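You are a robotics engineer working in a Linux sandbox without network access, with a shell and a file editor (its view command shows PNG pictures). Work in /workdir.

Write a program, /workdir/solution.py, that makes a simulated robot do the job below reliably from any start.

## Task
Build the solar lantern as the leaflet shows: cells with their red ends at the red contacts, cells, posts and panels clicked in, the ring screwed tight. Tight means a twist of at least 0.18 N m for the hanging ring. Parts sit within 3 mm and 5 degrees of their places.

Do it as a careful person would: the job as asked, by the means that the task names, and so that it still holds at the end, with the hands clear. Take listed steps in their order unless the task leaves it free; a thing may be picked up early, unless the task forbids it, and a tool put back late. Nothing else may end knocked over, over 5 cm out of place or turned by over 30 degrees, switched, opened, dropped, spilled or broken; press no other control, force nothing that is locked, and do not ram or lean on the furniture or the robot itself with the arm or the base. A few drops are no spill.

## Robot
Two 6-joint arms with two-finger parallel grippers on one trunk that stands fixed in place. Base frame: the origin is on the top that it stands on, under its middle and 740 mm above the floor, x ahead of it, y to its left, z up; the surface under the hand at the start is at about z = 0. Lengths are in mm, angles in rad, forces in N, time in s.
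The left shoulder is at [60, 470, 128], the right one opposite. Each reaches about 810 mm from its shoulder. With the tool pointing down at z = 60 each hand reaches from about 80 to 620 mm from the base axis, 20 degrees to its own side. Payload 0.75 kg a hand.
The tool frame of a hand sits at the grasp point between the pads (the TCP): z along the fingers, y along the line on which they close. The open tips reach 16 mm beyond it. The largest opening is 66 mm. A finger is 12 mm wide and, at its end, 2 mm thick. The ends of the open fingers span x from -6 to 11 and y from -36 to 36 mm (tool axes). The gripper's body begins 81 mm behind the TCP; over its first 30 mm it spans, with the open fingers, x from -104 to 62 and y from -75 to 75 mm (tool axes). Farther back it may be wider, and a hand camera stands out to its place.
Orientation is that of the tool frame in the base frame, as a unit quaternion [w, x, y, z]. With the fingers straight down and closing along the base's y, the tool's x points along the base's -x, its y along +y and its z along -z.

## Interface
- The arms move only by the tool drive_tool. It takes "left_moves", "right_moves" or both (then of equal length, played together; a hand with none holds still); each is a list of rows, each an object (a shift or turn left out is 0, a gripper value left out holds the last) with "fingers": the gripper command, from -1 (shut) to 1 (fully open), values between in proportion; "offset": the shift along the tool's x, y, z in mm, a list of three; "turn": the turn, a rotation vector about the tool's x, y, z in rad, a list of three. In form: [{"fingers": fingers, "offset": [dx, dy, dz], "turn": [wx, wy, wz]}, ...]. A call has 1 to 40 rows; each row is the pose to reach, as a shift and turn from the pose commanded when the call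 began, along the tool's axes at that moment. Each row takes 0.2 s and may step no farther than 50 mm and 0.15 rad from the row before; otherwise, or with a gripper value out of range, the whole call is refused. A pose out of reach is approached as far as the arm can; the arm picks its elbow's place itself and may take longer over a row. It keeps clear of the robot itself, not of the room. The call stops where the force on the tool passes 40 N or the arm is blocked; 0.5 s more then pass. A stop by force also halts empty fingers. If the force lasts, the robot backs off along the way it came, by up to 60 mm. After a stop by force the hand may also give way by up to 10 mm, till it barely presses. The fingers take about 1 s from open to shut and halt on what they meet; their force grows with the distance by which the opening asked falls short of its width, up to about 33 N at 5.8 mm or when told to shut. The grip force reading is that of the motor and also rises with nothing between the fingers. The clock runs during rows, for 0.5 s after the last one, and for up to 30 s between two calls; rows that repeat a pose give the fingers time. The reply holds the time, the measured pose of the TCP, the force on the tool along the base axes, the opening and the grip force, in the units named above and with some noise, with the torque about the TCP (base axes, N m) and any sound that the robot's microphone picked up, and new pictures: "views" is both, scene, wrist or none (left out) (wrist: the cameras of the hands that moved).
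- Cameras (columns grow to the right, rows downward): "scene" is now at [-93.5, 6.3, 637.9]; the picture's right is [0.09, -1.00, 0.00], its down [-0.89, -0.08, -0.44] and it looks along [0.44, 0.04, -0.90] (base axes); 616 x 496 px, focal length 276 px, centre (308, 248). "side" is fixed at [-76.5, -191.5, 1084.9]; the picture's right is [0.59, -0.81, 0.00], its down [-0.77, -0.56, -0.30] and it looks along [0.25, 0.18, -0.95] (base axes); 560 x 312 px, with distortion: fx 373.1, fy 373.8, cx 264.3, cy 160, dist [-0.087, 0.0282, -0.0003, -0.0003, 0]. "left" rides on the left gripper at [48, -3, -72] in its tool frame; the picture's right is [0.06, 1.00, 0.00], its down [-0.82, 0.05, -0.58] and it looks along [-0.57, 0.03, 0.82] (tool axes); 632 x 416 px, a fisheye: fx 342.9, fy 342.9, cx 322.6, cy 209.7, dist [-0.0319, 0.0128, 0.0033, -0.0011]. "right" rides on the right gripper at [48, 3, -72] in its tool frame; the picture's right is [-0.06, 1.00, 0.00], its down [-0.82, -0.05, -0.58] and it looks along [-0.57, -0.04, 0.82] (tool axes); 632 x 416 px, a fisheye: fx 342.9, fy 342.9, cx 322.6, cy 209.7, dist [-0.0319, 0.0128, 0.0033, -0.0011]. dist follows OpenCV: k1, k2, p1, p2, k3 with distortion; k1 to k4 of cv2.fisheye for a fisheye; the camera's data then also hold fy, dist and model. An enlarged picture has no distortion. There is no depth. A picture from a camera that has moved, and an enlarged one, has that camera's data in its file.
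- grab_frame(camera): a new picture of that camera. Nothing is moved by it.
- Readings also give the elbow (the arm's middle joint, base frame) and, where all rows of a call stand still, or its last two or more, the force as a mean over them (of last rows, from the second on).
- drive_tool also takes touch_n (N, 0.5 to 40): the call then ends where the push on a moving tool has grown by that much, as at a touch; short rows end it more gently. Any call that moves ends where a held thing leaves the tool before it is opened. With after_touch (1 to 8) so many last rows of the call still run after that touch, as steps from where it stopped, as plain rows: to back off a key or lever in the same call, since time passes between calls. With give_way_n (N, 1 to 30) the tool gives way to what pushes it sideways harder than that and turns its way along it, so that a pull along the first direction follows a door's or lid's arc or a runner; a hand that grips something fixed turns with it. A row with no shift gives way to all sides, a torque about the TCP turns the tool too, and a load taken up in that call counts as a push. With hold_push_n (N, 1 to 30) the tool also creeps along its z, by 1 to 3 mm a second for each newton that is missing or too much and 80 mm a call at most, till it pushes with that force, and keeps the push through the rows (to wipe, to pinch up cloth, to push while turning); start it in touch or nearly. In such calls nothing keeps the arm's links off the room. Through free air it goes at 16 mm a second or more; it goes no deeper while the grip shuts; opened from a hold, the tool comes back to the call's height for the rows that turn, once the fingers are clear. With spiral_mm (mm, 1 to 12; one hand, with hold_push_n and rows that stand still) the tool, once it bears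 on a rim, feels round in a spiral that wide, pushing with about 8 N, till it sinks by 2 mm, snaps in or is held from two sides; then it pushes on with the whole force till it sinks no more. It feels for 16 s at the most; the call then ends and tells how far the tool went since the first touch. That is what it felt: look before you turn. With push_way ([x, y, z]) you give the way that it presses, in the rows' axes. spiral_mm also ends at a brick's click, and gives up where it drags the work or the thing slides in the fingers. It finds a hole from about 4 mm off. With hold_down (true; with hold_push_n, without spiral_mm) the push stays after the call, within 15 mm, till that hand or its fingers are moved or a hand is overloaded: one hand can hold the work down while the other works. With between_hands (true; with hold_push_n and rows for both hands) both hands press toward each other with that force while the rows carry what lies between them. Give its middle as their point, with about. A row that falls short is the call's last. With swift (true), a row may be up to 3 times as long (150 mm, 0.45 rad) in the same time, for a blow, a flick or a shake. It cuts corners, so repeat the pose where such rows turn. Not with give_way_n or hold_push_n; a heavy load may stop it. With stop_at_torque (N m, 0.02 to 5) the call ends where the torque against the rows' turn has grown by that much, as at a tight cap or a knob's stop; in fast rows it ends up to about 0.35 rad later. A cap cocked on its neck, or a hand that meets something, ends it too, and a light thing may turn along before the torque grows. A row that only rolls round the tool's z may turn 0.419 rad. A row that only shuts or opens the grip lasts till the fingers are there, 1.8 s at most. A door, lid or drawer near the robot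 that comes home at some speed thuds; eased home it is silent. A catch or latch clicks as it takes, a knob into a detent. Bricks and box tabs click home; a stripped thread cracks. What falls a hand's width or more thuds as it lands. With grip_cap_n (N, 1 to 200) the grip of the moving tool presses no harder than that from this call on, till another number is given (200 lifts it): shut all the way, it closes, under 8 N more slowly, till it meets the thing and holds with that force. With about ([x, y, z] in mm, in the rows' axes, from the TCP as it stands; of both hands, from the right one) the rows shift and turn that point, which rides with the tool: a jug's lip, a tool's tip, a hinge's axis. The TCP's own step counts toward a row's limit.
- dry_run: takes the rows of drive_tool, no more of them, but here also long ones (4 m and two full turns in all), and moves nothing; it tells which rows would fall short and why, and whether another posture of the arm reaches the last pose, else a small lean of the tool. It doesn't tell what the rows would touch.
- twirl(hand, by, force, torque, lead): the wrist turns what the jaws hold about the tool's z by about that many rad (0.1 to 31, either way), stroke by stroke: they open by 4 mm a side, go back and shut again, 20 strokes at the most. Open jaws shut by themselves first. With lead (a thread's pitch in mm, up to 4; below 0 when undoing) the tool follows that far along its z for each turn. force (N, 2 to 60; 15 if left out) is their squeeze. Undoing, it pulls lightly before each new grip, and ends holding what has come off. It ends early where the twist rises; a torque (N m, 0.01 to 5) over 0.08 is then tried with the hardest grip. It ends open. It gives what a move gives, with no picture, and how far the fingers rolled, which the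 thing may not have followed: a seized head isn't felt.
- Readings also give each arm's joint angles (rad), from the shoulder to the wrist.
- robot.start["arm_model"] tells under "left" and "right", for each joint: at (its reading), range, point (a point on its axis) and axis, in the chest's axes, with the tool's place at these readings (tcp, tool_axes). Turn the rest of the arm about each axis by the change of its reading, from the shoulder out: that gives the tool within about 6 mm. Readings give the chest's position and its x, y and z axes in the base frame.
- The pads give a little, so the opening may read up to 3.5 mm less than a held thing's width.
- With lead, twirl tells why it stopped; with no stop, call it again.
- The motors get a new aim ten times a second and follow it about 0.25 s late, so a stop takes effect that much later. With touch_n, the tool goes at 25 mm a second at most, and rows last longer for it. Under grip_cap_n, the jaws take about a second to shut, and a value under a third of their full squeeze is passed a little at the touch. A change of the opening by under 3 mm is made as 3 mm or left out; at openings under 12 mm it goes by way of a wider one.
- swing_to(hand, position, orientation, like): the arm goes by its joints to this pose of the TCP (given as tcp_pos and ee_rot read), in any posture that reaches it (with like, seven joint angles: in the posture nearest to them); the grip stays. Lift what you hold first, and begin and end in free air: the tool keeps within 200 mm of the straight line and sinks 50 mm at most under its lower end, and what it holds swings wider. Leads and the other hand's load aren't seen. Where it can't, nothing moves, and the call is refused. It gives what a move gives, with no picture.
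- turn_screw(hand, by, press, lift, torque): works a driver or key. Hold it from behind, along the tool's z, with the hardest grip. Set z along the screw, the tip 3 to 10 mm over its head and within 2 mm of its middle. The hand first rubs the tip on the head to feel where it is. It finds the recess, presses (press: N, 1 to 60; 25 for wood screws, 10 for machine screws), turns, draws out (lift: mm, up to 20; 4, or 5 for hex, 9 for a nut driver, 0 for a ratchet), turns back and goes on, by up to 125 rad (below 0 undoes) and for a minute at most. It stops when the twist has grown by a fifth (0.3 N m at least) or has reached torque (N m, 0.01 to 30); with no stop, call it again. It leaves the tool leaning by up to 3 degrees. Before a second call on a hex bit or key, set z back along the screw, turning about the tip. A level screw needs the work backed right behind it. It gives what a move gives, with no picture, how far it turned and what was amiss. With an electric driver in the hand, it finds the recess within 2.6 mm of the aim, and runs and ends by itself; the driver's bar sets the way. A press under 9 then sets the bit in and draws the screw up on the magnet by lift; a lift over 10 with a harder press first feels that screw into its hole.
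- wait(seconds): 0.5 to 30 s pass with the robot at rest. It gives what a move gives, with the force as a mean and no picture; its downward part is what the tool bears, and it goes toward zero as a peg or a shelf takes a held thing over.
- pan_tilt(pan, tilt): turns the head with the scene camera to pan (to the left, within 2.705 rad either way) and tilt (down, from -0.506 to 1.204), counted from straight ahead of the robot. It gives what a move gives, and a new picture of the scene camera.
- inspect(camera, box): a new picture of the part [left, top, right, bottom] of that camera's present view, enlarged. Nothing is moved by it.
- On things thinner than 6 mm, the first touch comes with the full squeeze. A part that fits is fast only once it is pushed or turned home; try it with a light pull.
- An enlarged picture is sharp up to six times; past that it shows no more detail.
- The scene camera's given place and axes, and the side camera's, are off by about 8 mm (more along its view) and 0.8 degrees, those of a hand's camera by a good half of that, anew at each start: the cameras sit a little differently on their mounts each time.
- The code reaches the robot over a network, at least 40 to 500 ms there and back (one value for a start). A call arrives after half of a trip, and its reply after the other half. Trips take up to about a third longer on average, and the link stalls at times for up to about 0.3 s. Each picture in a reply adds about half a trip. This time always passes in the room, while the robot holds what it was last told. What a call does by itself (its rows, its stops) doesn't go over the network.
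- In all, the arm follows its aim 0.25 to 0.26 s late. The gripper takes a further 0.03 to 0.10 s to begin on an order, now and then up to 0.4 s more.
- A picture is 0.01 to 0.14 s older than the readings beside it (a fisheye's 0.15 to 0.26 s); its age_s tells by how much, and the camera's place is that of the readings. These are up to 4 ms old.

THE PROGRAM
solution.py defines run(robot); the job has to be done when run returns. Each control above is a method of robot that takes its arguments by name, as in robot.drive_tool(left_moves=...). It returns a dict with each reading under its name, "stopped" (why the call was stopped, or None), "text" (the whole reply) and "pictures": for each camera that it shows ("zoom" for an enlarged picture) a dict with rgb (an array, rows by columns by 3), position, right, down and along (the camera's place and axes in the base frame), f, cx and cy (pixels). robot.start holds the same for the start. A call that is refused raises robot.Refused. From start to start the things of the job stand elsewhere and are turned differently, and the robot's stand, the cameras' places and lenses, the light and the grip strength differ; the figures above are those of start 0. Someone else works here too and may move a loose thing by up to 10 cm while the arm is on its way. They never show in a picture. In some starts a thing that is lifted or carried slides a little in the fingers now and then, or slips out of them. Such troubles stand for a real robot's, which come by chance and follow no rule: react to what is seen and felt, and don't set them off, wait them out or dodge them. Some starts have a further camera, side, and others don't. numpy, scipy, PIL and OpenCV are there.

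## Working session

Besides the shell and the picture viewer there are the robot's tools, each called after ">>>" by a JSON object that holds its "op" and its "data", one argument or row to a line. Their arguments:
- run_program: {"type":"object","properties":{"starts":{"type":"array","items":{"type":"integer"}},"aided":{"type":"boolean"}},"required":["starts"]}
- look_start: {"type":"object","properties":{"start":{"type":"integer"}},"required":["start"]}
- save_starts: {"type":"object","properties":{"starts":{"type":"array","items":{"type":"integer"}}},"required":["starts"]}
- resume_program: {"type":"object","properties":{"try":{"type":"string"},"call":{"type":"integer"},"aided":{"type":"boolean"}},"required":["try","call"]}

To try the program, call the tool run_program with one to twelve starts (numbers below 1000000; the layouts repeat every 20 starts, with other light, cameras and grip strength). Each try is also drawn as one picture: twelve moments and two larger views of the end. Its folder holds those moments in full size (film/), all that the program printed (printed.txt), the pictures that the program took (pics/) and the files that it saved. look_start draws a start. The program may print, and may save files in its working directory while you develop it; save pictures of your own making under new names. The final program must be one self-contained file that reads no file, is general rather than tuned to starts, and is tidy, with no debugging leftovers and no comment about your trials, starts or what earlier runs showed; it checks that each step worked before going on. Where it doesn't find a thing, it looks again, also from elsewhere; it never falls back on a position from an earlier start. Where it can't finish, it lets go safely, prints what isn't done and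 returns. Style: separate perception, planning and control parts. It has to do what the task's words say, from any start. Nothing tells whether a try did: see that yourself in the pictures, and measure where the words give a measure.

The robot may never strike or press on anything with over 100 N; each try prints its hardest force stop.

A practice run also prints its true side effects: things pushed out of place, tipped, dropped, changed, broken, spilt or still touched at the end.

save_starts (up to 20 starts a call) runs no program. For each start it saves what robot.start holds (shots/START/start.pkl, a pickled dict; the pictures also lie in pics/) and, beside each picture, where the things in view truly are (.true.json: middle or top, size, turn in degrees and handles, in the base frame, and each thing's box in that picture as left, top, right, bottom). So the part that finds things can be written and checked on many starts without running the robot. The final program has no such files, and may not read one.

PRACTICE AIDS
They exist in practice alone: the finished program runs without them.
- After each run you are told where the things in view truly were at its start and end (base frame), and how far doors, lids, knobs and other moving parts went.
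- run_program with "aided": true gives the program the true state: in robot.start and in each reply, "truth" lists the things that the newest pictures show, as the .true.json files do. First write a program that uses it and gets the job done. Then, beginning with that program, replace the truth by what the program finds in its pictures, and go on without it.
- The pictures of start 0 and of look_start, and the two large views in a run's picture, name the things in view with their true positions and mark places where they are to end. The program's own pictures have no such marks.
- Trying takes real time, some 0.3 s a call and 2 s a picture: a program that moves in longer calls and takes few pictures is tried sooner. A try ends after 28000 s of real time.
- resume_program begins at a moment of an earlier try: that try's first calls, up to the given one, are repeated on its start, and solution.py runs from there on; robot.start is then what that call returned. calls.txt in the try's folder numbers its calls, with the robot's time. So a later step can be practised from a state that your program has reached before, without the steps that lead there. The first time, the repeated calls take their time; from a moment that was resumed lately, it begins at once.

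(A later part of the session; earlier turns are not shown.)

```bash
cd /workdir && cat src/g_bench.py
```

```text
# ---------------------------------------------------------------- the bench: what stands where

HEAD_POSES = [(0, 1.15), (0.15, 1.05), (-0.15, 1.2)]
# Camera's side (from the direction of reach), tilt and distance of the looks that calibrate an arm.
CALIBRATION_LOOKS = [(180, 0, 300), (140, 25, 280), (90, 15, 250), (50, -20, 260), (-20, -45, 240), (-70, -15, 250),
                     (-110, 20, 250), (-170, 30, 250)]
SCENE_PLAY = spread(0.7, 1, 0.02, 0.03)     # how far the scene camera may disagree with a hand's
SURE = 0.45     # the share of an outline that a picture has to bear out


def in_grip(kind, slide=1.5, yaw=1.5):
    """How far a part may lie between the fingers from where it is believed to lie."""
    return np.r_[slide, 0.4, slide, np.radians([1.0, 1.8 * slide * kind.swing, yaw])]


class Bench:
    """The robot's knowledge of the work top, and the looks that keep it true."""

    def __init__(self, robot):
        self.link = Link(robot)
        self.hands = self.link.hands
        self.arms = {hand: Arm(self.link, hand) for hand in self.hands}
        self.eyes = {hand: Camera(self.link, hand.side, hand.camera) for hand in self.hands}
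        self.fixtures = [Body(foot_shape(), Pose(hand.foot)) for hand in self.hands] + [Body(mast_shape())]
        self.scene = self.calibration = self.base = None
        self.parts, self.trays, self.ready = [], [], False
        self.snags = []     # where the fingers have met something unseen
        self.lost = {}      # for a kind of part, where one was last believed to be

    def everything(self):
        return self.fixtures + self.parts + [body for hand in self.hands for body in hand.bodies]

    def lantern(self, kinds=None):
        return [part for part in self.parts if self.base in part.chain() and (kinds is None or part.kind in kinds)]

    def loose(self, kind=None):
        return [part for part in self.parts if part.parent is None and part is not self.base and kind in (None, part.kind)]

    def seated(self, kind, seat):
        """The part that sits in a seat, or None."""
        return next((part for part in self.lantern([kind]) if np.linalg.norm((part.local.p - seat.p)[:2]) < 1), None)

    def missing(self):
        """The kinds of the parts that are yet to be found."""
        missing = [kind for kind, _ in STEPS]
        for part in self.parts:
            if part.kind in missing:
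                missing.remove(part.kind)
        return missing

    def surroundings(self, part):
        """All that stands on the work top, but for one part and what it bears."""
        return [body for body in self.fixtures + self.parts + self.snags if part not in body.chain()]

    def spots(self, part):
        return bare_spots(part, self.surroundings(part) + self.trays)

    def room(self, hand):
        return Room([body for body in self.everything() if hand.tool not in body.chain()])

    def park(self, hand):
        place = hand.foot * [0, 0.9, 0] + [340, 0, 240]
        if np.linalg.norm(hand.tool.pose.p - place) > 40:
            self.arms[hand].travel(self.room(hand), Pose(place, hand_down(hand.azimuth(place) + 180)))

    def make_way(self, hand):
        for other in self.hands:
            if other is not hand:
                self.park(other)

    def look(self, hand, points=None, margin=12):
        """A picture by a hand's camera, once the arm has come to rest."""
        self.link.call("wait", seconds=0.5)
        return self.eyes[hand].view(points, margin)

    def tiles(self):
        """Enlarged pictures by the scene camera that cover the work top."""
        return [self.scene.view(np.vstack([oblong((-40, 340), (y - 170, y + 170), z) for z in (0, 100)]), 0)
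                for y in (-250, 0, 250)]

    def prepare(self, attempt):
        """Calibrate the cameras and the arms on the larger parts, and find the rest."""
        self.make_way(None)
        pan, tilt = HEAD_POSES[attempt % len(HEAD_POSES)]
        picture = self.link.call("pan_tilt", pan=pan, tilt=tilt)["pictures"]["scene"]
        self.scene = Camera(self.link, "scene", Body(local=camera_pose(picture)))
        self.calibration = Calibration(self.hands, self.scene.body)
        self.parts, self.fixtures = [], self.fixtures[:3]
        self.scene.balance([200, 0, 0], self.everything())
        self.parts = find_parts(self.tiles(), [BASE, DECK, ROOF], self.everything(), doubt=12)
        self.base = next((part for part in self.parts if part.kind is BASE), None)
        if not self.base:
            raise Setback("the base is not in sight")
        for part in self.parts:
            self.calibration.add(None, self.scene.view(corners_of([part])), part, self.everything())
        self.calibration.solve()
        leaflet = find_parts([self.scene.view()], [LEAFLET], self.everything(), doubt=4)
        if not leaflet and attempt < len(HEAD_POSES):
            raise Setback("the leaflet is not in sight")
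        self.fixtures += leaflet
        for hand in self.hands:
            self.calibrate(hand)
        tiles = self.tiles()
        for part in self.parts:
            if not self.still_there(tiles, part):
                raise Setback(f"the {part.kind.name} moved while the arms were calibrated")
        self.parts += find_parts(tiles, self.missing(), self.everything())
        sides = [[part for part in self.loose() if part.pose.p[1] * side > 0] for side in SIDES]
        self.trays = [tray_under(parts) for parts in sides if parts]
        self.ready = True

    def calibrate(self, hand):
        Fit({hand.camera: spread(4, 4, 0.3, 0.3)}, hand.bodies).acquire(self.look(hand), hand.fingers, 40, play=3)
        self.calibration.add_fingers(hand)
        for look in CALIBRATION_LOOKS:
            self.take_bearing(hand, self.base, *look)
        for part in self.loose():
            if abs(part.pose.p[1] - hand.foot[1]) < 350:
                self.take_bearing(hand, part, -150, -10, 220)
        self.park(hand)
        misses = [miss for s, miss in zip(self.calibration.sightings, self.calibration.solve()) if s.hand is hand]
        if len(misses) < 5 or np.median(misses) > 3:
            raise Setback(f"the {hand.side} arm's sightings don't agree")

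    def take_bearing(self, hand, landmark, yaw, tilt, distance):
        """Add a hand's look at a landmark to the calibration, if the hand can get there."""
        point = landmark.pose([0, 0, 45])
        route = plan_route(hand, self.room(hand), gaze(hand, point, hand.azimuth(point) + yaw, tilt, distance))
        if not route or not self.arms[hand].attempt(route):
            return
        known = sum(s.hand is hand for s in self.calibration.sightings)
        if known == 0:
            self.eyes[hand].balance(point, self.everything())
        placed = landmark.local
        if known < 3:
            Fit({hand.tool: spread(25, 25, 4, 4)}, self.everything()).acquire(self.look(hand), [landmark], 110, tries=5)
            landmark.place(hand.pose_at(hand.q) @ hand.tool.pose.inv() @ landmark.pose)
            hand.update(hand.q, hand.width)
        view = self.look(hand, corners_of([landmark]), 20)
        fit = Fit({landmark: spread(4, 4, 0.7, 1)}, self.everything()).refine([(view, [landmark])], 4.0)
        seen = fit.support()[0] > SURE
        if seen:
            self.calibration.add(hand, view, landmark, self.everything())
        landmark.local = placed
        if seen and self.calibration.solve().max() > 6:
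            self.calibration.sightings.pop()
            self.calibration.solve()

    def track(self, views, bodies, frame, near, far, reach, variants=()):
        """Fit a frame near where it is believed to be, or up to reach mm off if that suits the pictures clearly better.

        Returns how well the first picture bears it out."""
        searches = [(near, ())] + [(far, (view, bodies, reach * view.scale(bodies[0]), variants, 2)) for view in views]
        searches.append((near, (views[0], bodies, 6 * views[0].scale(bodies[0]), (), 2, 1.2)))
        best, share, found = -1.0, 0.0, frame.local
        for deviations, search in searches:
            fit = Fit({frame: deviations, self.scene.body: SCENE_PLAY}, self.everything())
            if search:
                fit.acquire(*search)
            fit.refine([(view, bodies) for view in views], 1.0 if search else 1.7 * near[:3].max())
            merit, support = sum(fit.merit(view) for view in views), fit.support(view=views[0])[0]
            if merit > best + 0.06 and not (search and fit.strain() > (8 if support > 0.9 > 2 * share else 3.5)):
                best, share, found = merit, support, frame.local
            fit.restore(fit.priors)
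            if share > 0.93:
                break
        frame.local = found
        return share

    def watch(self, hand, part, margin):
        """Pictures of a part by a hand's camera and by the scene camera."""
        return [self.look(hand, corners_of([part]), margin), self.scene.view(corners_of([part]), 15)]

    def locate(self, hand, part):
        """Fit a part that the hand is about to take. Returns how far off it was."""
        believed = part.local
        near, far = standing(part, 2.4, 0.4, 4), standing(part, 12, *((0.8, 12) if part.kind in PANES else (6, 12, 3)))
        if self.track(self.watch(hand, part, 35), [part], part, near, far, 20) < 0.55:
            part.local = believed
            if part in self.loose():
                self.lose(part)
            raise Setback(f"the {part.kind.name} is not where it was seen")
        return gap(believed, part.local)[0]

    def check_grip(self, hand):
        """Fit the part in a hand."""
        believed, kind = hand.pinch.local, hand.load.kind
        swings = [(hand.pinch, np.radians([0, 0, 0, 0, angle * kind.swing, 0])) for angle in (-14, -7, 7, 14)]
        if self.track(self.watch(hand, hand.load, 30), [hand.load], hand.pinch, in_grip(kind), in_grip(kind, 5, 3), 10, swings) < 0.35:
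            hand.pinch.local = believed
            raise Setback(f"the {kind.name} is not seen in the fingers")

    def check_pane(self, hand):
        """Fit the pane in a hand: first across its plane, then within it."""
        believed, pane = hand.pinch.local, hand.load
        view = self.look(hand, corners_of([pane]), 45)

        def across(play):
            return Fit({hand.pinch: in_grip(pane.kind) * [0.01, 1, 0.01, 1, 0.01, 1]}, self.everything()).refine([(view, [pane])], play)

        across(2.5)
        match_ends(view, pane, hand.pinch)
        if across(1.0).support()[0] < SURE and self.in_scene(pane) < 0.6:
            hand.pinch.local = believed
            raise Setback(f"the {pane.kind.name} is not seen in the fingers")

    def in_scene(self, part):
        """How well the scene camera bears out a part's place."""
        fit = Fit({self.scene.body: SCENE_PLAY}, self.everything()).refine([(self.scene.view(corners_of([part]), 15), [part])], 2.0)
        fit.restore(fit.priors)
        return fit.support()[0]

    def sight(self, hand, play, grip_too=False):
        """Fit the lantern under the part that a hand holds, by that hand's camera and the scene camera.

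        Returns by how much that changes the place of the part over the lantern."""
        marks, before = self.lantern(hand.load.kind.marks), self.base.pose.inv() @ hand.load.pose
        bodies = marks + [hand.load]
        points = corners_of(bodies)
        near = points[np.linalg.norm(points - hand.load.pose.p, axis=1) < 70]
        sights = [(self.look(hand, near, 25), bodies if grip_too else marks), (self.scene.view(points), bodies)]
        self.fit_lantern(sights, play, {hand.pinch: in_grip(hand.load.kind) / 2} if grip_too else {})
        return gap(before, self.base.pose.inv() @ hand.load.pose)[0]

    def fit_lantern(self, sights, play, free):
        """Fit the lantern, along with other free frames."""
        self.base.local, mount = flat(*self.base.pose.p[:2], BASE.rest, self.base.pose.yaw), self.scene.body.local
        frames = {self.base: spread(play, 0.5, 0.15, play / 2), self.scene.body: SCENE_PLAY, **free}
        fit = Fit(frames, self.everything())
        for reach in (play, play + 3):
            if fit.refine(sights, reach).support(self.lantern())[0] >= SURE:
                self.scene.body.local = mount
                return
            fit.restore(fit.priors)
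        raise Setback("the lantern is not where it was seen")

    def follow_lantern(self):
        """Fit the lantern by the scene camera, if it has crept by no more than a few millimetres."""
        bodies = self.lantern()
        with contextlib.suppress(Setback):
            self.fit_lantern([(self.scene.view(corners_of(bodies), 20), bodies)], 4.0, {})

    def find_lantern(self):
        """Fit the lantern by the scene camera, though it may have been shifted or turned."""
        bodies, believed = self.lantern(), self.base.local
        view = self.scene.view(corners_of(bodies), 50)
        turned = yaw_variants(self.base, range(-40, 41, 10))
        if self.track([view], bodies, self.base, spread(2.4, 0.5, 0.15, 2), spread(70, 0.5, 0.15, 25), 115, turned) < SURE:
            self.base.local = believed
            raise Setback("the lantern is not in sight")

    def still_there(self, tiles, part):
        placed = part.local
        there = confirm(facing(tiles, part), part, self.everything()) > 0.35 and gap(placed, part.local)[0] < 5
        part.local = placed
        return there

    def lose(self, part):
        self.parts.remove(part)
        self.lost[part.kind] = part.centre * [1, 1, 0]

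    def survey(self):
        """Find the loose parts that have gone astray."""
        views = self.tiles()
        for part in [part for part in self.loose() if not self.still_there(views, part)]:
            self.lose(part)
        views += [self.scene.view(self.lost[kind] + circle(110, 0)) for kind in set(self.missing()) & set(self.lost)]
        self.parts += find_parts(views, self.missing(), self.everything(), astray=True)

    def check_seat(self, kind, seat):
        """A part that is missing may have dropped into its seat, or nearly so."""
        if kind not in self.missing() or self.seated(kind, seat):
            return
        place = self.base.pose @ seat
        view = self.scene.view(place(kind.shape.vertices), 20)
        trials = [Part(kind, place @ flat(0, 0, 0, yaw)) for yaw in range(0, max(kind.period, 1), 10)]
        match, part = max(((confirm(view, part, self.everything(), 2), part) for part in trials), key=lambda entry: entry[0])
        if match > 0.55 and np.linalg.norm(part.pose.p - place.p) < 8:
            self.parts.append(part)
            turn = (place.inv() @ part.pose).yaw
            if kind is RING or abs(wrap(turn, max(kind.period, 1))) < 3:
                part.parent, part.local = self.base, seat @ flat(0, 0, 0, turn * (kind is RING))

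    def peer_at(self, hand, point):
        """Bring a hand's camera over a point. Returns whether it got there."""
        self.make_way(hand)
        self.arms[hand].jaws(WIDEST)
        poses = (gaze(hand, point, hand.azimuth(point) + yaw, tilt, 250) for yaw, tilt in ((180, 0), (180, 25), (90, 0), (-90, 0)))
        route = next(filter(None, (plan_route(hand, self.room(hand), pose) for pose in poses)), None)
        return bool(route) and self.arms[hand].attempt(route)

    def nearest_hand(self, point):
        return min(self.hands, key=lambda hand: np.linalg.norm(hand.foot - point))

    def examine(self, part):
        """Take a close look at how a stray part lies."""
        hand = self.nearest_hand(part.centre)
        if self.peer_at(hand, part.centre):
            self.locate(hand, part)

    def search(self, kind):
        """Look over the work top with the hands' cameras till a loose part of this kind is found."""
        points = [np.array([x, y, 0]) for x in (80, 230) for y in (-330, -190, -60, 60, 190, 330)]
        last = self.lost.get(kind, points[0])
        for point in sorted(points + [last], key=lambda point: np.linalg.norm(point - last)):
            hand = self.nearest_hand(point)
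            if self.peer_at(hand, point):
                self.parts += find_parts([self.look(hand)], [kind], self.everything(), astray=True)
            if self.loose(kind):
                return
        raise Setback(f"no {kind.name} is to be found")
```

```bash
cd /workdir && cat src/e_kin.py
```

```text
# ---------------------------------------------------------------- planning: kinematics

JOINTS = [0, 1, 3, 4, 5, 6]
ELBOW_LIMIT = -548.0    # a wall stands to the right of the work top


class Chain:
    """An arm's six joints as its motors reckon them."""

    def __init__(self, model, chest):
        self.zero = np.array(model["at"])[JOINTS]
        self.limits = np.array(model["range"])[JOINTS]
        self.points = np.array(model["point"])[JOINTS] + chest
        self.axes = unit(np.array(model["axis"])[JOINTS])
        self.tip = Pose(np.add(model["tcp"], chest), from_axes(*model["tool_axes"]))
        self.handedness = np.sign(self.axes[5] @ self.tip.R[:, 2])     # of the last joint, about the tool's z

    def walk(self, q):
        """The joints' axes and points, and the tool's pose."""
        R, shift = np.eye(3), np.zeros(3)
        axes, points = np.empty((6, 3)), np.empty((6, 3))
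        for i, angle in enumerate(q - self.zero):
            axes[i], points[i] = R @ self.axes[i], R @ self.points[i] + shift
            R = R @ rot(self.axes[i] * angle)
            shift = points[i] - R @ self.points[i]
        return axes, points, Pose(shift, R) @ self.tip

    def pose(self, q):
        return self.walk(q)[2]

    def jacobian(self, q, point):
        """How a point that rides with the tool shifts and turns with each joint."""
        axes, points, _ = self.walk(q)
        return np.vstack([np.cross(axes, point - points).T, axes.T])

    def sharpened(self, q, tcp):
        """The joints' coarse readings, changed by as little as makes them agree with the tool's finer one."""
        return q + np.linalg.pinv(self.jacobian(q, np.array(tcp))[:3]) @ (tcp - self.pose(q).p)

    def weight(self, q):
        """The torques, in N m, that the arm's own weight puts on its joints."""
        axes, points, tool = self.walk(q)
        torques = np.zeros(6)
        for newtons, place, carriers in ((6.5, points[2], 2), (2.0, points[4], 3), (7.0, tool([-8, 0, -125]), 6)):
            torques[:carriers] -= newtons * np.cross(axes, place - points)[:carriers, 2] / 1000
        return torques

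    def seed(self, pose):
        """Joints that reach toward the pose with the elbow up."""
        foot = self.points[0]
        azimuth = [np.arctan2(p[1] - foot[1], p[0] - foot[0]) for p in (pose([0, 0, -200]), self.points[4])]
        waist = self.zero[0] + self.axes[0, 2] * wrap(azimuth[0] - azimuth[1], 2 * np.pi)
        q = np.array([waist, 0, 1.6, 0, 1.5, 0])
        axes, _, tool = self.walk(q)
        between = tool.R.T @ pose.R
        q[5] = np.arctan2(between[1, 0] - between[0, 1], between[0, 0] + between[1, 1]) * (axes[5] @ tool.R[:, 2])
        return q

    def solve(self, pose, near=None):
        """The joints for a pose, next to near if that is given; None if there are none."""
        q = self.seed(pose) if near is None else np.array(near, float)
        for _ in range(25):
            axes, points, tool = self.walk(q)
            miss = np.r_[(pose.p - tool.p) / 300, rotvec(pose.R @ tool.R.T)]
            if np.abs(miss).max() < 1e-6:
                return q if near is not None else np.r_[q[:5], wrap(q[5], 2 * np.pi)]
            J = np.vstack([np.cross(axes, tool.p - points).T / 300, axes.T])
            step = np.linalg.solve(J.T @ J + 1e-6 * np.eye(6), J.T @ miss)
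            q += step * min(1.0, 0.5 / np.abs(step).max())
        return None


class Hand:
    """Where one gripper truly is: its chain, with the joints' offsets that were found by sight."""

    def __init__(self, side, start):
        self.side = side
        self.chain = Chain(start["arm_model"][side], np.array(start["chest position"]))
        self.offsets = np.zeros(6)
        self.q, self.width, self.load = self.chain.zero, WIDEST, None
        self.tool = Body(palm_shape())
        self.mount = self.chain.tip.inv() @ camera_pose(start["pictures"][side])
        self.camera = Body(lens_shape(), self.mount, self.tool)
        self.fingers = [Body(finger_shape(s), parent=self.tool) for s in SIDES]
        self.pinch = Body(local=PINCH, parent=self.tool)
        self.bodies = [self.tool, self.camera] + self.fingers
        self.update(self.q, WIDEST)

    @property
    def foot(self):
        return self.chain.points[0] * [1, 1, 0]

    @property
    def grip(self):
        """The tool's pose in the frame of the part that it holds."""
        return (self.pinch.local @ self.load.local).inv()

    def update(self, q, width):
        self.q, self.width = q, width
        self.tool.local = self.pose_at(q)
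        for s, finger in zip(SIDES, self.fingers):
            finger.local = Pose([0, s * width / 2, 0])

    def hold(self, part, grip):
        self.load, self.pinch.local = part, PINCH
        part.parent, part.local = self.pinch, PINCH.inv() @ grip.inv()

    def drop(self):
        """The load has gone; till it is seen again it is taken to lie below."""
        part, pose = self.load, self.load.pose
        self.load, part.parent, part.local = None, None, flat(*pose.p[:2], part.kind.rest, pose.yaw)

    def pose_at(self, q):
        return self.chain.pose(q + self.offsets)

    def joints_for(self, pose, near=None):
        """The motor angles that put the tool at this pose, or None."""
        true = self.chain.solve(pose, None if near is None else near + self.offsets)
        return None if true is None else true - self.offsets

    def leeway(self, q):
        """How far, in rad, a posture is from the joints' limits, a straight elbow or wrist, the wall and the mast."""
        if q is None:
            return -1.0
        points, limits = self.chain.walk(q + self.offsets)[1], self.chain.limits
        forearm = np.linspace(points[2], points[4], 5)
        mast = np.linalg.norm(np.cross(forearm - MAST.p, MAST.R[:, 2]), axis=1).min()
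        spare = min(points[2][1] - ELBOW_LIMIT, mast - 110)
        return min(*(q - limits[:, 0]), *(limits[:, 1] - q), (q[2] - 0.4) / 3, q[4] - 0.3, spare / 300)

    def reaches(self, pose):
        """Whether the tool can get to a nearby pose."""
        return self.leeway(self.joints_for(pose, self.q)) > -0.04

    def pieces(self, pose, width=None, loaded=True):
        """The shapes and poses of the gripper, and of its load, with the tool at this pose."""
        width = self.width if width is None else width
        pieces = [(self.tool.shape, pose), (self.camera.shape, pose @ self.camera.local)]
        pieces += [(finger.shape, pose @ Pose([0, s * width / 2, 0])) for s, finger in zip(SIDES, self.fingers)]
        if loaded and self.load:
            pieces.append((self.load.shape, pose @ self.grip.inv()))
        return pieces

    def imagined(self, pose, width, part=None, grip=None):
        """A copy of this hand at another pose, to plan with."""
        ghost = copy.copy(self)
        ghost.q, ghost.width = self.joints_for(pose), width
        ghost.pinch, ghost.load = Body(), part and Body(part.shape, grip.inv())
        return ghost

    def azimuth(self, point):
        """The direction, in degrees, from the shoulder to a point."""
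        return np.degrees(np.arctan2(point[1] - self.foot[1], point[0] - self.foot[0]))


# ---------------------------------------------------------------- planning: room, routes and grips

FOOT_RIM = 118.0
WORK_PLACE = np.array([205.0, 25.0, BASE.rest])
SLACK = 2.5     # how far the jaws open to let go
SIDESTEPS = [np.zeros(3)] + [rot_z(a) @ [r, 0, 0] for r in (25, 55, 110) for a in (180, 135, -135, 0, 90, -90, 45, -45)]


class Room:
    """Everything that a hand has to keep clear of."""

    def __init__(self, bodies):
        self.things = [(body.shape, body.pose.inv(), body.centre, body.pose(body.shape.skin)) for body in bodies]

    def clearance(self, pieces, enough=15.0):
        least = enough
        for shape, pose in pieces:
            corners, centre, into_piece = pose(shape.vertices), pose(shape.centre), pose.inv()
            low, high = corners.min(0) - enough, corners.max(0) + enough
            least = min(least, corners[:, 2].min())
            for other, into_other, middle, skin in self.things:
                if np.linalg.norm(middle - centre) < shape.radius + other.radius + enough:
                    near = skin[((skin > low) & (skin < high)).all(1)]
                    if len(near):
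                        least = min(least, shape.clearance(into_piece(near)).min())
                    least = min(least, other.clearance(into_other(corners)).min())
        return least


def stride(a, b):
    """The length of a step between two poses, with a turn counted at 200 mm a radian."""
    distance, angle = gap(a, b)
    return max(distance, 200 * np.radians(angle))


def straight(hand, q, goal):
    """Postures along a straight line from posture q to a pose; None if it leaves the arm's reach."""
    start, path = hand.pose_at(q), [q]
    for share in np.linspace(0, 1, int(stride(start, goal) / 8) + 2)[1:]:
        path.append(hand.joints_for(start.toward(goal, share), path[-1]))
        if path[-1] is None:
            return None
    return path


def plan_route(hand, room, goal):
    """Postures from the present one to the goal, with as wide a berth as can be had; None if there are none."""
    return next(filter(None, (route_over(hand, room, goal, margin) for margin in (12.0, 7.0, 4.0))), None)


def route_over(hand, room, goal, margin):
    """Up as far as need be, across, and down."""
    ends = [hand.q, hand.joints_for(goal)]
    if hand.leeway(ends[1]) < 0:
        return None
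    poses = [hand.pose_at(q) for q in ends]

    def clear(path, wanted):
        return (all(hand.leeway(q) > min(0, hand.leeway(hand.q)) - 0.02 for q in path)
                and all(room.clearance(hand.pieces(hand.pose_at(q))) >= wanted for q in path))

    def climb(q, pose, height):
        least = min(margin, room.clearance(hand.pieces(pose)) - 1.5)
        for aside in SIDESTEPS:
            above = pose.shifted(rot_z(hand.azimuth(pose.p)) @ aside).raised(max(0, height - pose.p[2]))
            if clear([hand.joints_for(above, q)], margin):
                path = straight(hand, q, above)
                if path and clear(path[1:-1], least):
                    return path
        return None

    lowest = min(pose.p[2] for pose in poses)
    for height in np.arange(lowest, max(lowest + 100, 360), 25):
        up = climb(ends[0], poses[0], height)
        down = up and climb(ends[1], poses[1], height)
        if down:
            count = int(np.abs(down[-1] - up[-1]) @ [30, 25, 20, 12, 12, 7]) + 3
            across = list(np.linspace(up[-1], down[-1], count))
            if clear(across, margin - 1):
                return up + across[1:-1] + down[::-1]
    return None


def ease(hand, room, stations, brush=0.0):
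    """How well the hand fits at each (pose, opening) of a list: more is better, below 0 it doesn't.

    It may brush things by so many mm."""
    q, leeway = None, 0.25
    for pose, _ in stations:
        q = hand.joints_for(pose, q)
        leeway = min(leeway, hand.leeway(q))
        if leeway < 0.02 - 0.008 * brush:
            return -1.0
    clearance = brush + min(room.clearance(hand.pieces(pose, width, loaded=False), 8.0) for pose, width in stations)
    return -1.0 if clearance < 0.2 else 1 + np.sqrt(clearance) + 4 * leeway - 0.15 * abs(q[3]) - 0.05 * abs(q[5])


def headroom(room, part):
    """How far a part has to rise to be clear of everything."""
    return next((h for h in range(0, 160, 10) if room.clearance([(part.shape, part.pose.raised(h))]) > 4), 0)


def way_out(hand, part):
    """The tool's poses that lift a part. One that lies under the rim of the arm's foot is tipped up and drawn out first."""
    tool, skin = hand.tool.pose, part.pose(part.shape.skin)
    reach = np.linalg.norm(skin[:, :2] - hand.foot[:2], axis=1)
    if reach.min() > FOOT_RIM or skin[:, 2].max() > 35:
        return [tool.raised(25)]
    along = unit(part.pose.R[:, 0] * [1, 1, 0])
    along *= np.sign(along @ (part.centre - hand.foot))
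    heel = Pose(skin[reach.argmin()])
    turn = np.cross(along, [0, 0, 1]) * 8 / (along @ (tool(FINGERTIP) - heel.p))
    tipped = (heel @ Pose(R=rot(turn)) @ heel.inv() @ tool).raised(2)
    drawn = tipped.shifted(along * (FOOT_RIM - reach.min() + 2))
    return [tipped, drawn, Pose(drawn.p, tool.R).raised(20)]


def backed(pose, distance):
    return pose @ Pose([0, 0, -distance])


def taking(kind, tool):
    """The (pose, opening) pairs that a hand goes through to take a part."""
    wide = min(kind.width + 12, WIDEST)
    return [(tool, wide), (tool.raised(25), kind.width), (backed(tool, 20), wide), (backed(tool, 45), WIDEST)]


def putting(kind, tool, entry):
    loose = kind.width + SLACK
    return [(tool, loose), (backed(tool, 15), loose), (backed(tool, 40), loose), (tool.raised(entry + kind.hover), kind.width)]


def ranked(hand, room, options, brush=0.0):
    """Those of the (choice, stations) options that fit, as (ease, choice), the easiest first."""
    eased = [(ease(hand, room, stations, brush), choice) for choice, stations in options]
    return sorted([entry for entry in eased if entry[0] >= 0], key=lambda entry: -entry[0])


def ways_to_put(hand, room, kind, grip, place, entry, brush=0.0):
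    """The poses in which a part, so gripped, can be put in a place."""
    poses = [place @ Pose(R=R) for R in kind.alike]
    return ranked(hand, room, [(pose, putting(kind, pose @ grip, entry)) for pose in poses], brush)


@dataclass
class Grasp:
    hand: Hand
    grip: Pose      # the tool in the part's frame
    take: Pose      # the turn that relabels the part's frame before it is taken
    put: Pose       # where the part is to end


def ways_to_take(hand, room, part, grips):
    """For each of the grips that a hand can get on a part: (grip, ease, the turn that relabels the part's frame)."""
    turns = [Pose(R=R) for R in part.kind.alike]
    best = [(grip, ranked(hand, room, [(turn, taking(part.kind, part.pose @ turn @ grip)) for turn in turns])) for grip in grips]
    return [(grip, *takes[0]) for grip, takes in best if takes]


def plan_grasp(hand, room, part, takes, place, entry):
    """The best of a hand's ways to take a part that also puts it in a place, or None."""
    kind, grasps = part.kind, []
    for grip, taking_ease, turn in takes:
        for putting_ease, put in ways_to_put(hand, room, kind, grip, place, entry)[:1]:
            awkward = 0.02 * (180 - grip.lean) + 0.1 * np.linalg.norm(grip(FINGERTIP)[:2])
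            grasps.append((taking_ease + putting_ease - awkward, Grasp(hand, grip, turn, put)))
    for _, grasp in sorted(grasps, key=lambda entry: -entry[0]):
        lift = max(25, headroom(room, part))
        laden = hand.imagined((part.pose @ grasp.take @ grasp.grip).raised(lift), kind.width, part, grasp.grip)
        if laden.q is not None and plan_route(laden, room, (grasp.put @ grasp.grip).raised(entry + kind.hover)):
            return grasp
    return None


def plan_fitting(hands, room, part, seat):
    """A grasp that takes a part to its seat, or None."""
    nearest = sorted(hands, key=lambda hand: np.linalg.norm(hand.foot - [seat.p, part.pose.p], axis=1).sum())
    kind = part.kind
    grips = kind.spare if part.toppled and kind in (COLUMN, POST) else kind.grips
    grasps = (plan_grasp(hand, room, part, ways_to_take(hand, room, part, grips), seat, kind.entry) for hand in nearest)
    return next(filter(None, grasps), None)


def plan_approach(hand, room, seat):
    """The seat, turned so that the part in the hand can be brought to it with the most ease; None if it can't."""
    kind = hand.load.kind
    ways = [wound_back(hand, pose) if kind is RING else pose
            for _, pose in ways_to_put(hand, room, kind, hand.grip, seat, kind.entry, 2.0)]
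    return next((pose for pose in ways if plan_route(hand, room, pose.raised(kind.entry + kind.hover) @ hand.grip)), None)


def relayings(hands, room, part, grips, rests, spots):
    """The grasps that set a part down on one of the spots, in one of its ways of resting."""
    takes = {hand: ways_to_take(hand, room, part, grips) for hand in hands}
    for spot, hand, rest, turn in itertools.product(spots, hands, rests, (0, 35, -35, 90)):
        grasp = plan_grasp(hand, room, part, takes[hand], flat(*spot, 0, hand.azimuth(spot) + turn) @ rest, 0)
        if grasp:
            yield grasp


def plan_detour(hands, room, part, seat, spots):
    """A grasp that stands a part on one of the spots, from where a new grasp takes it to its seat.

    A spot is preferred from which that works even if the part is set down a little amiss."""
    kind, narrow = part.kind, None
    for grasp in relayings(hands, room, part, kind.grips + kind.spare, kind.upright, spots):
        if plan_fitting(hands, room, Part(kind, grasp.put), seat):
            if all(plan_fitting(hands, room, Part(kind, grasp.put @ flat(4 * s, 4 * t, 0, 6 * s)), seat) for s in SIDES for t in SIDES):
                return grasp
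            narrow = narrow or grasp
    return narrow


def plan_turn(hands, room, part, seat, spots):
    """A grasp that lays a toppled part down anew, so that it can be righted."""
    for grasp in relayings(hands, room, part, part.kind.sideways if part.toppled else [], part.kind.falls, spots[::3]):
        laid = Part(part.kind, grasp.put)
        if plan_fitting(hands, room, laid, seat) or plan_detour(hands, room, laid, seat, spots[::3]):
            return grasp
    return None


def plan_rest(hand, room, spots):
    """A place on one of the spots where the part in the hand can be set down, or None."""
    kind = hand.load.kind
    for rest, spot in itertools.product((kind.upright or [Pose()]) + kind.falls, spots):
        place = flat(*spot, 0, hand.azimuth(spot) if kind.falls else hand.load.pose.yaw) @ rest
        for _, pose in ways_to_put(hand, room, kind, hand.grip, place, 0, 2.0):
            if plan_route(hand, room, pose.raised(10) @ hand.grip):
                return pose
    return None


def wound_back(hand, place):
    """A round part's place, turned so that the wrist has its whole range left to screw it in."""
    q = hand.joints_for(place @ hand.grip)
    q[5] = -hand.chain.handedness * (hand.chain.limits[5, 1] - 0.2)
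    return flat(*place.p, (hand.pose_at(q) @ hand.grip.inv()).yaw)


def plan_push(hand, room, point):
    """The tool's pose that sets the shut fingertips on a point from above, or None."""
    for tilt in (0, 12, 24):
        leans = [rot_z(a) @ rot_y(tilt) @ rot_z(-a) for a in range(0, 360, 45 if tilt else 360)]
        poses = [Pose(point, lean) @ grip(0, 0, hand.azimuth(point) + yaw) for lean in leans for yaw in range(0, 360, 45)]
        for _, pose in ranked(hand, room, [(pose, [(pose.raised(h), 0) for h in (6, 20)]) for pose in poses], -2.5)[:3]:
            if plan_route(hand, room, pose.raised(20)):
                return pose
    return None


def tray_under(parts):
    """The tray that these parts wait on, taken to be a little wider than they stand."""
    corners = corners_of(parts)
    low, high = corners.min(0) - 20, corners.max(0) + 20
    return Body(Shape([block((low[0], high[0]), (low[1], high[1]), (0, TRAY_TOP), "slate")]))


def berth(points, bodies):
    """How far each point lies from the nearest of the bodies."""
    return np.min([body.shape.clearance(body.pose.inv()(points)) for body in bodies], axis=0)


def bare_spots(part, bodies):
    """Places on the work top with room to set a part down, those near the robot first."""
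    grid = np.array([[x, y, 4.0] for x in range(90, 300, 20) for y in range(-200, 201, 20)])
    reach = np.linalg.norm((corners_of([part]) - part.centre)[:, :2], axis=1).max()
    free = (berth(grid, bodies) > max(33, 0.8 * reach + 5)) & (np.linalg.norm(grid - MAST.p, axis=1) > 100)
    return [point[:2] for point in grid[free]]


def plan_stand(base, bodies):
    """Where the lantern had best stand: as near to where both hands work at ease as there is room."""
    footprint = base.shape.skin[base.shape.skin[:, 2] < 5]
    stand = base.pose
    for share in np.linspace(0, 1, 30)[1:]:
        further = base.pose.shifted((WORK_PLACE - base.pose.p) * [share, share, 0])
        if berth(further(footprint), bodies).min() < min(12, berth(stand(footprint), bodies).min()):
            break
        stand = further
    return stand


def gaze(hand, point, yaw, tilt, distance):
    """The tool's pose that shows a point in the camera's free half, just beyond the fingertips."""
    R = hand_down(yaw, tilt)
    return Pose(point - R @ (hand.camera.local.p * [1, 0, 1] + distance * unit([-0.38, 0, 1])), R)
```

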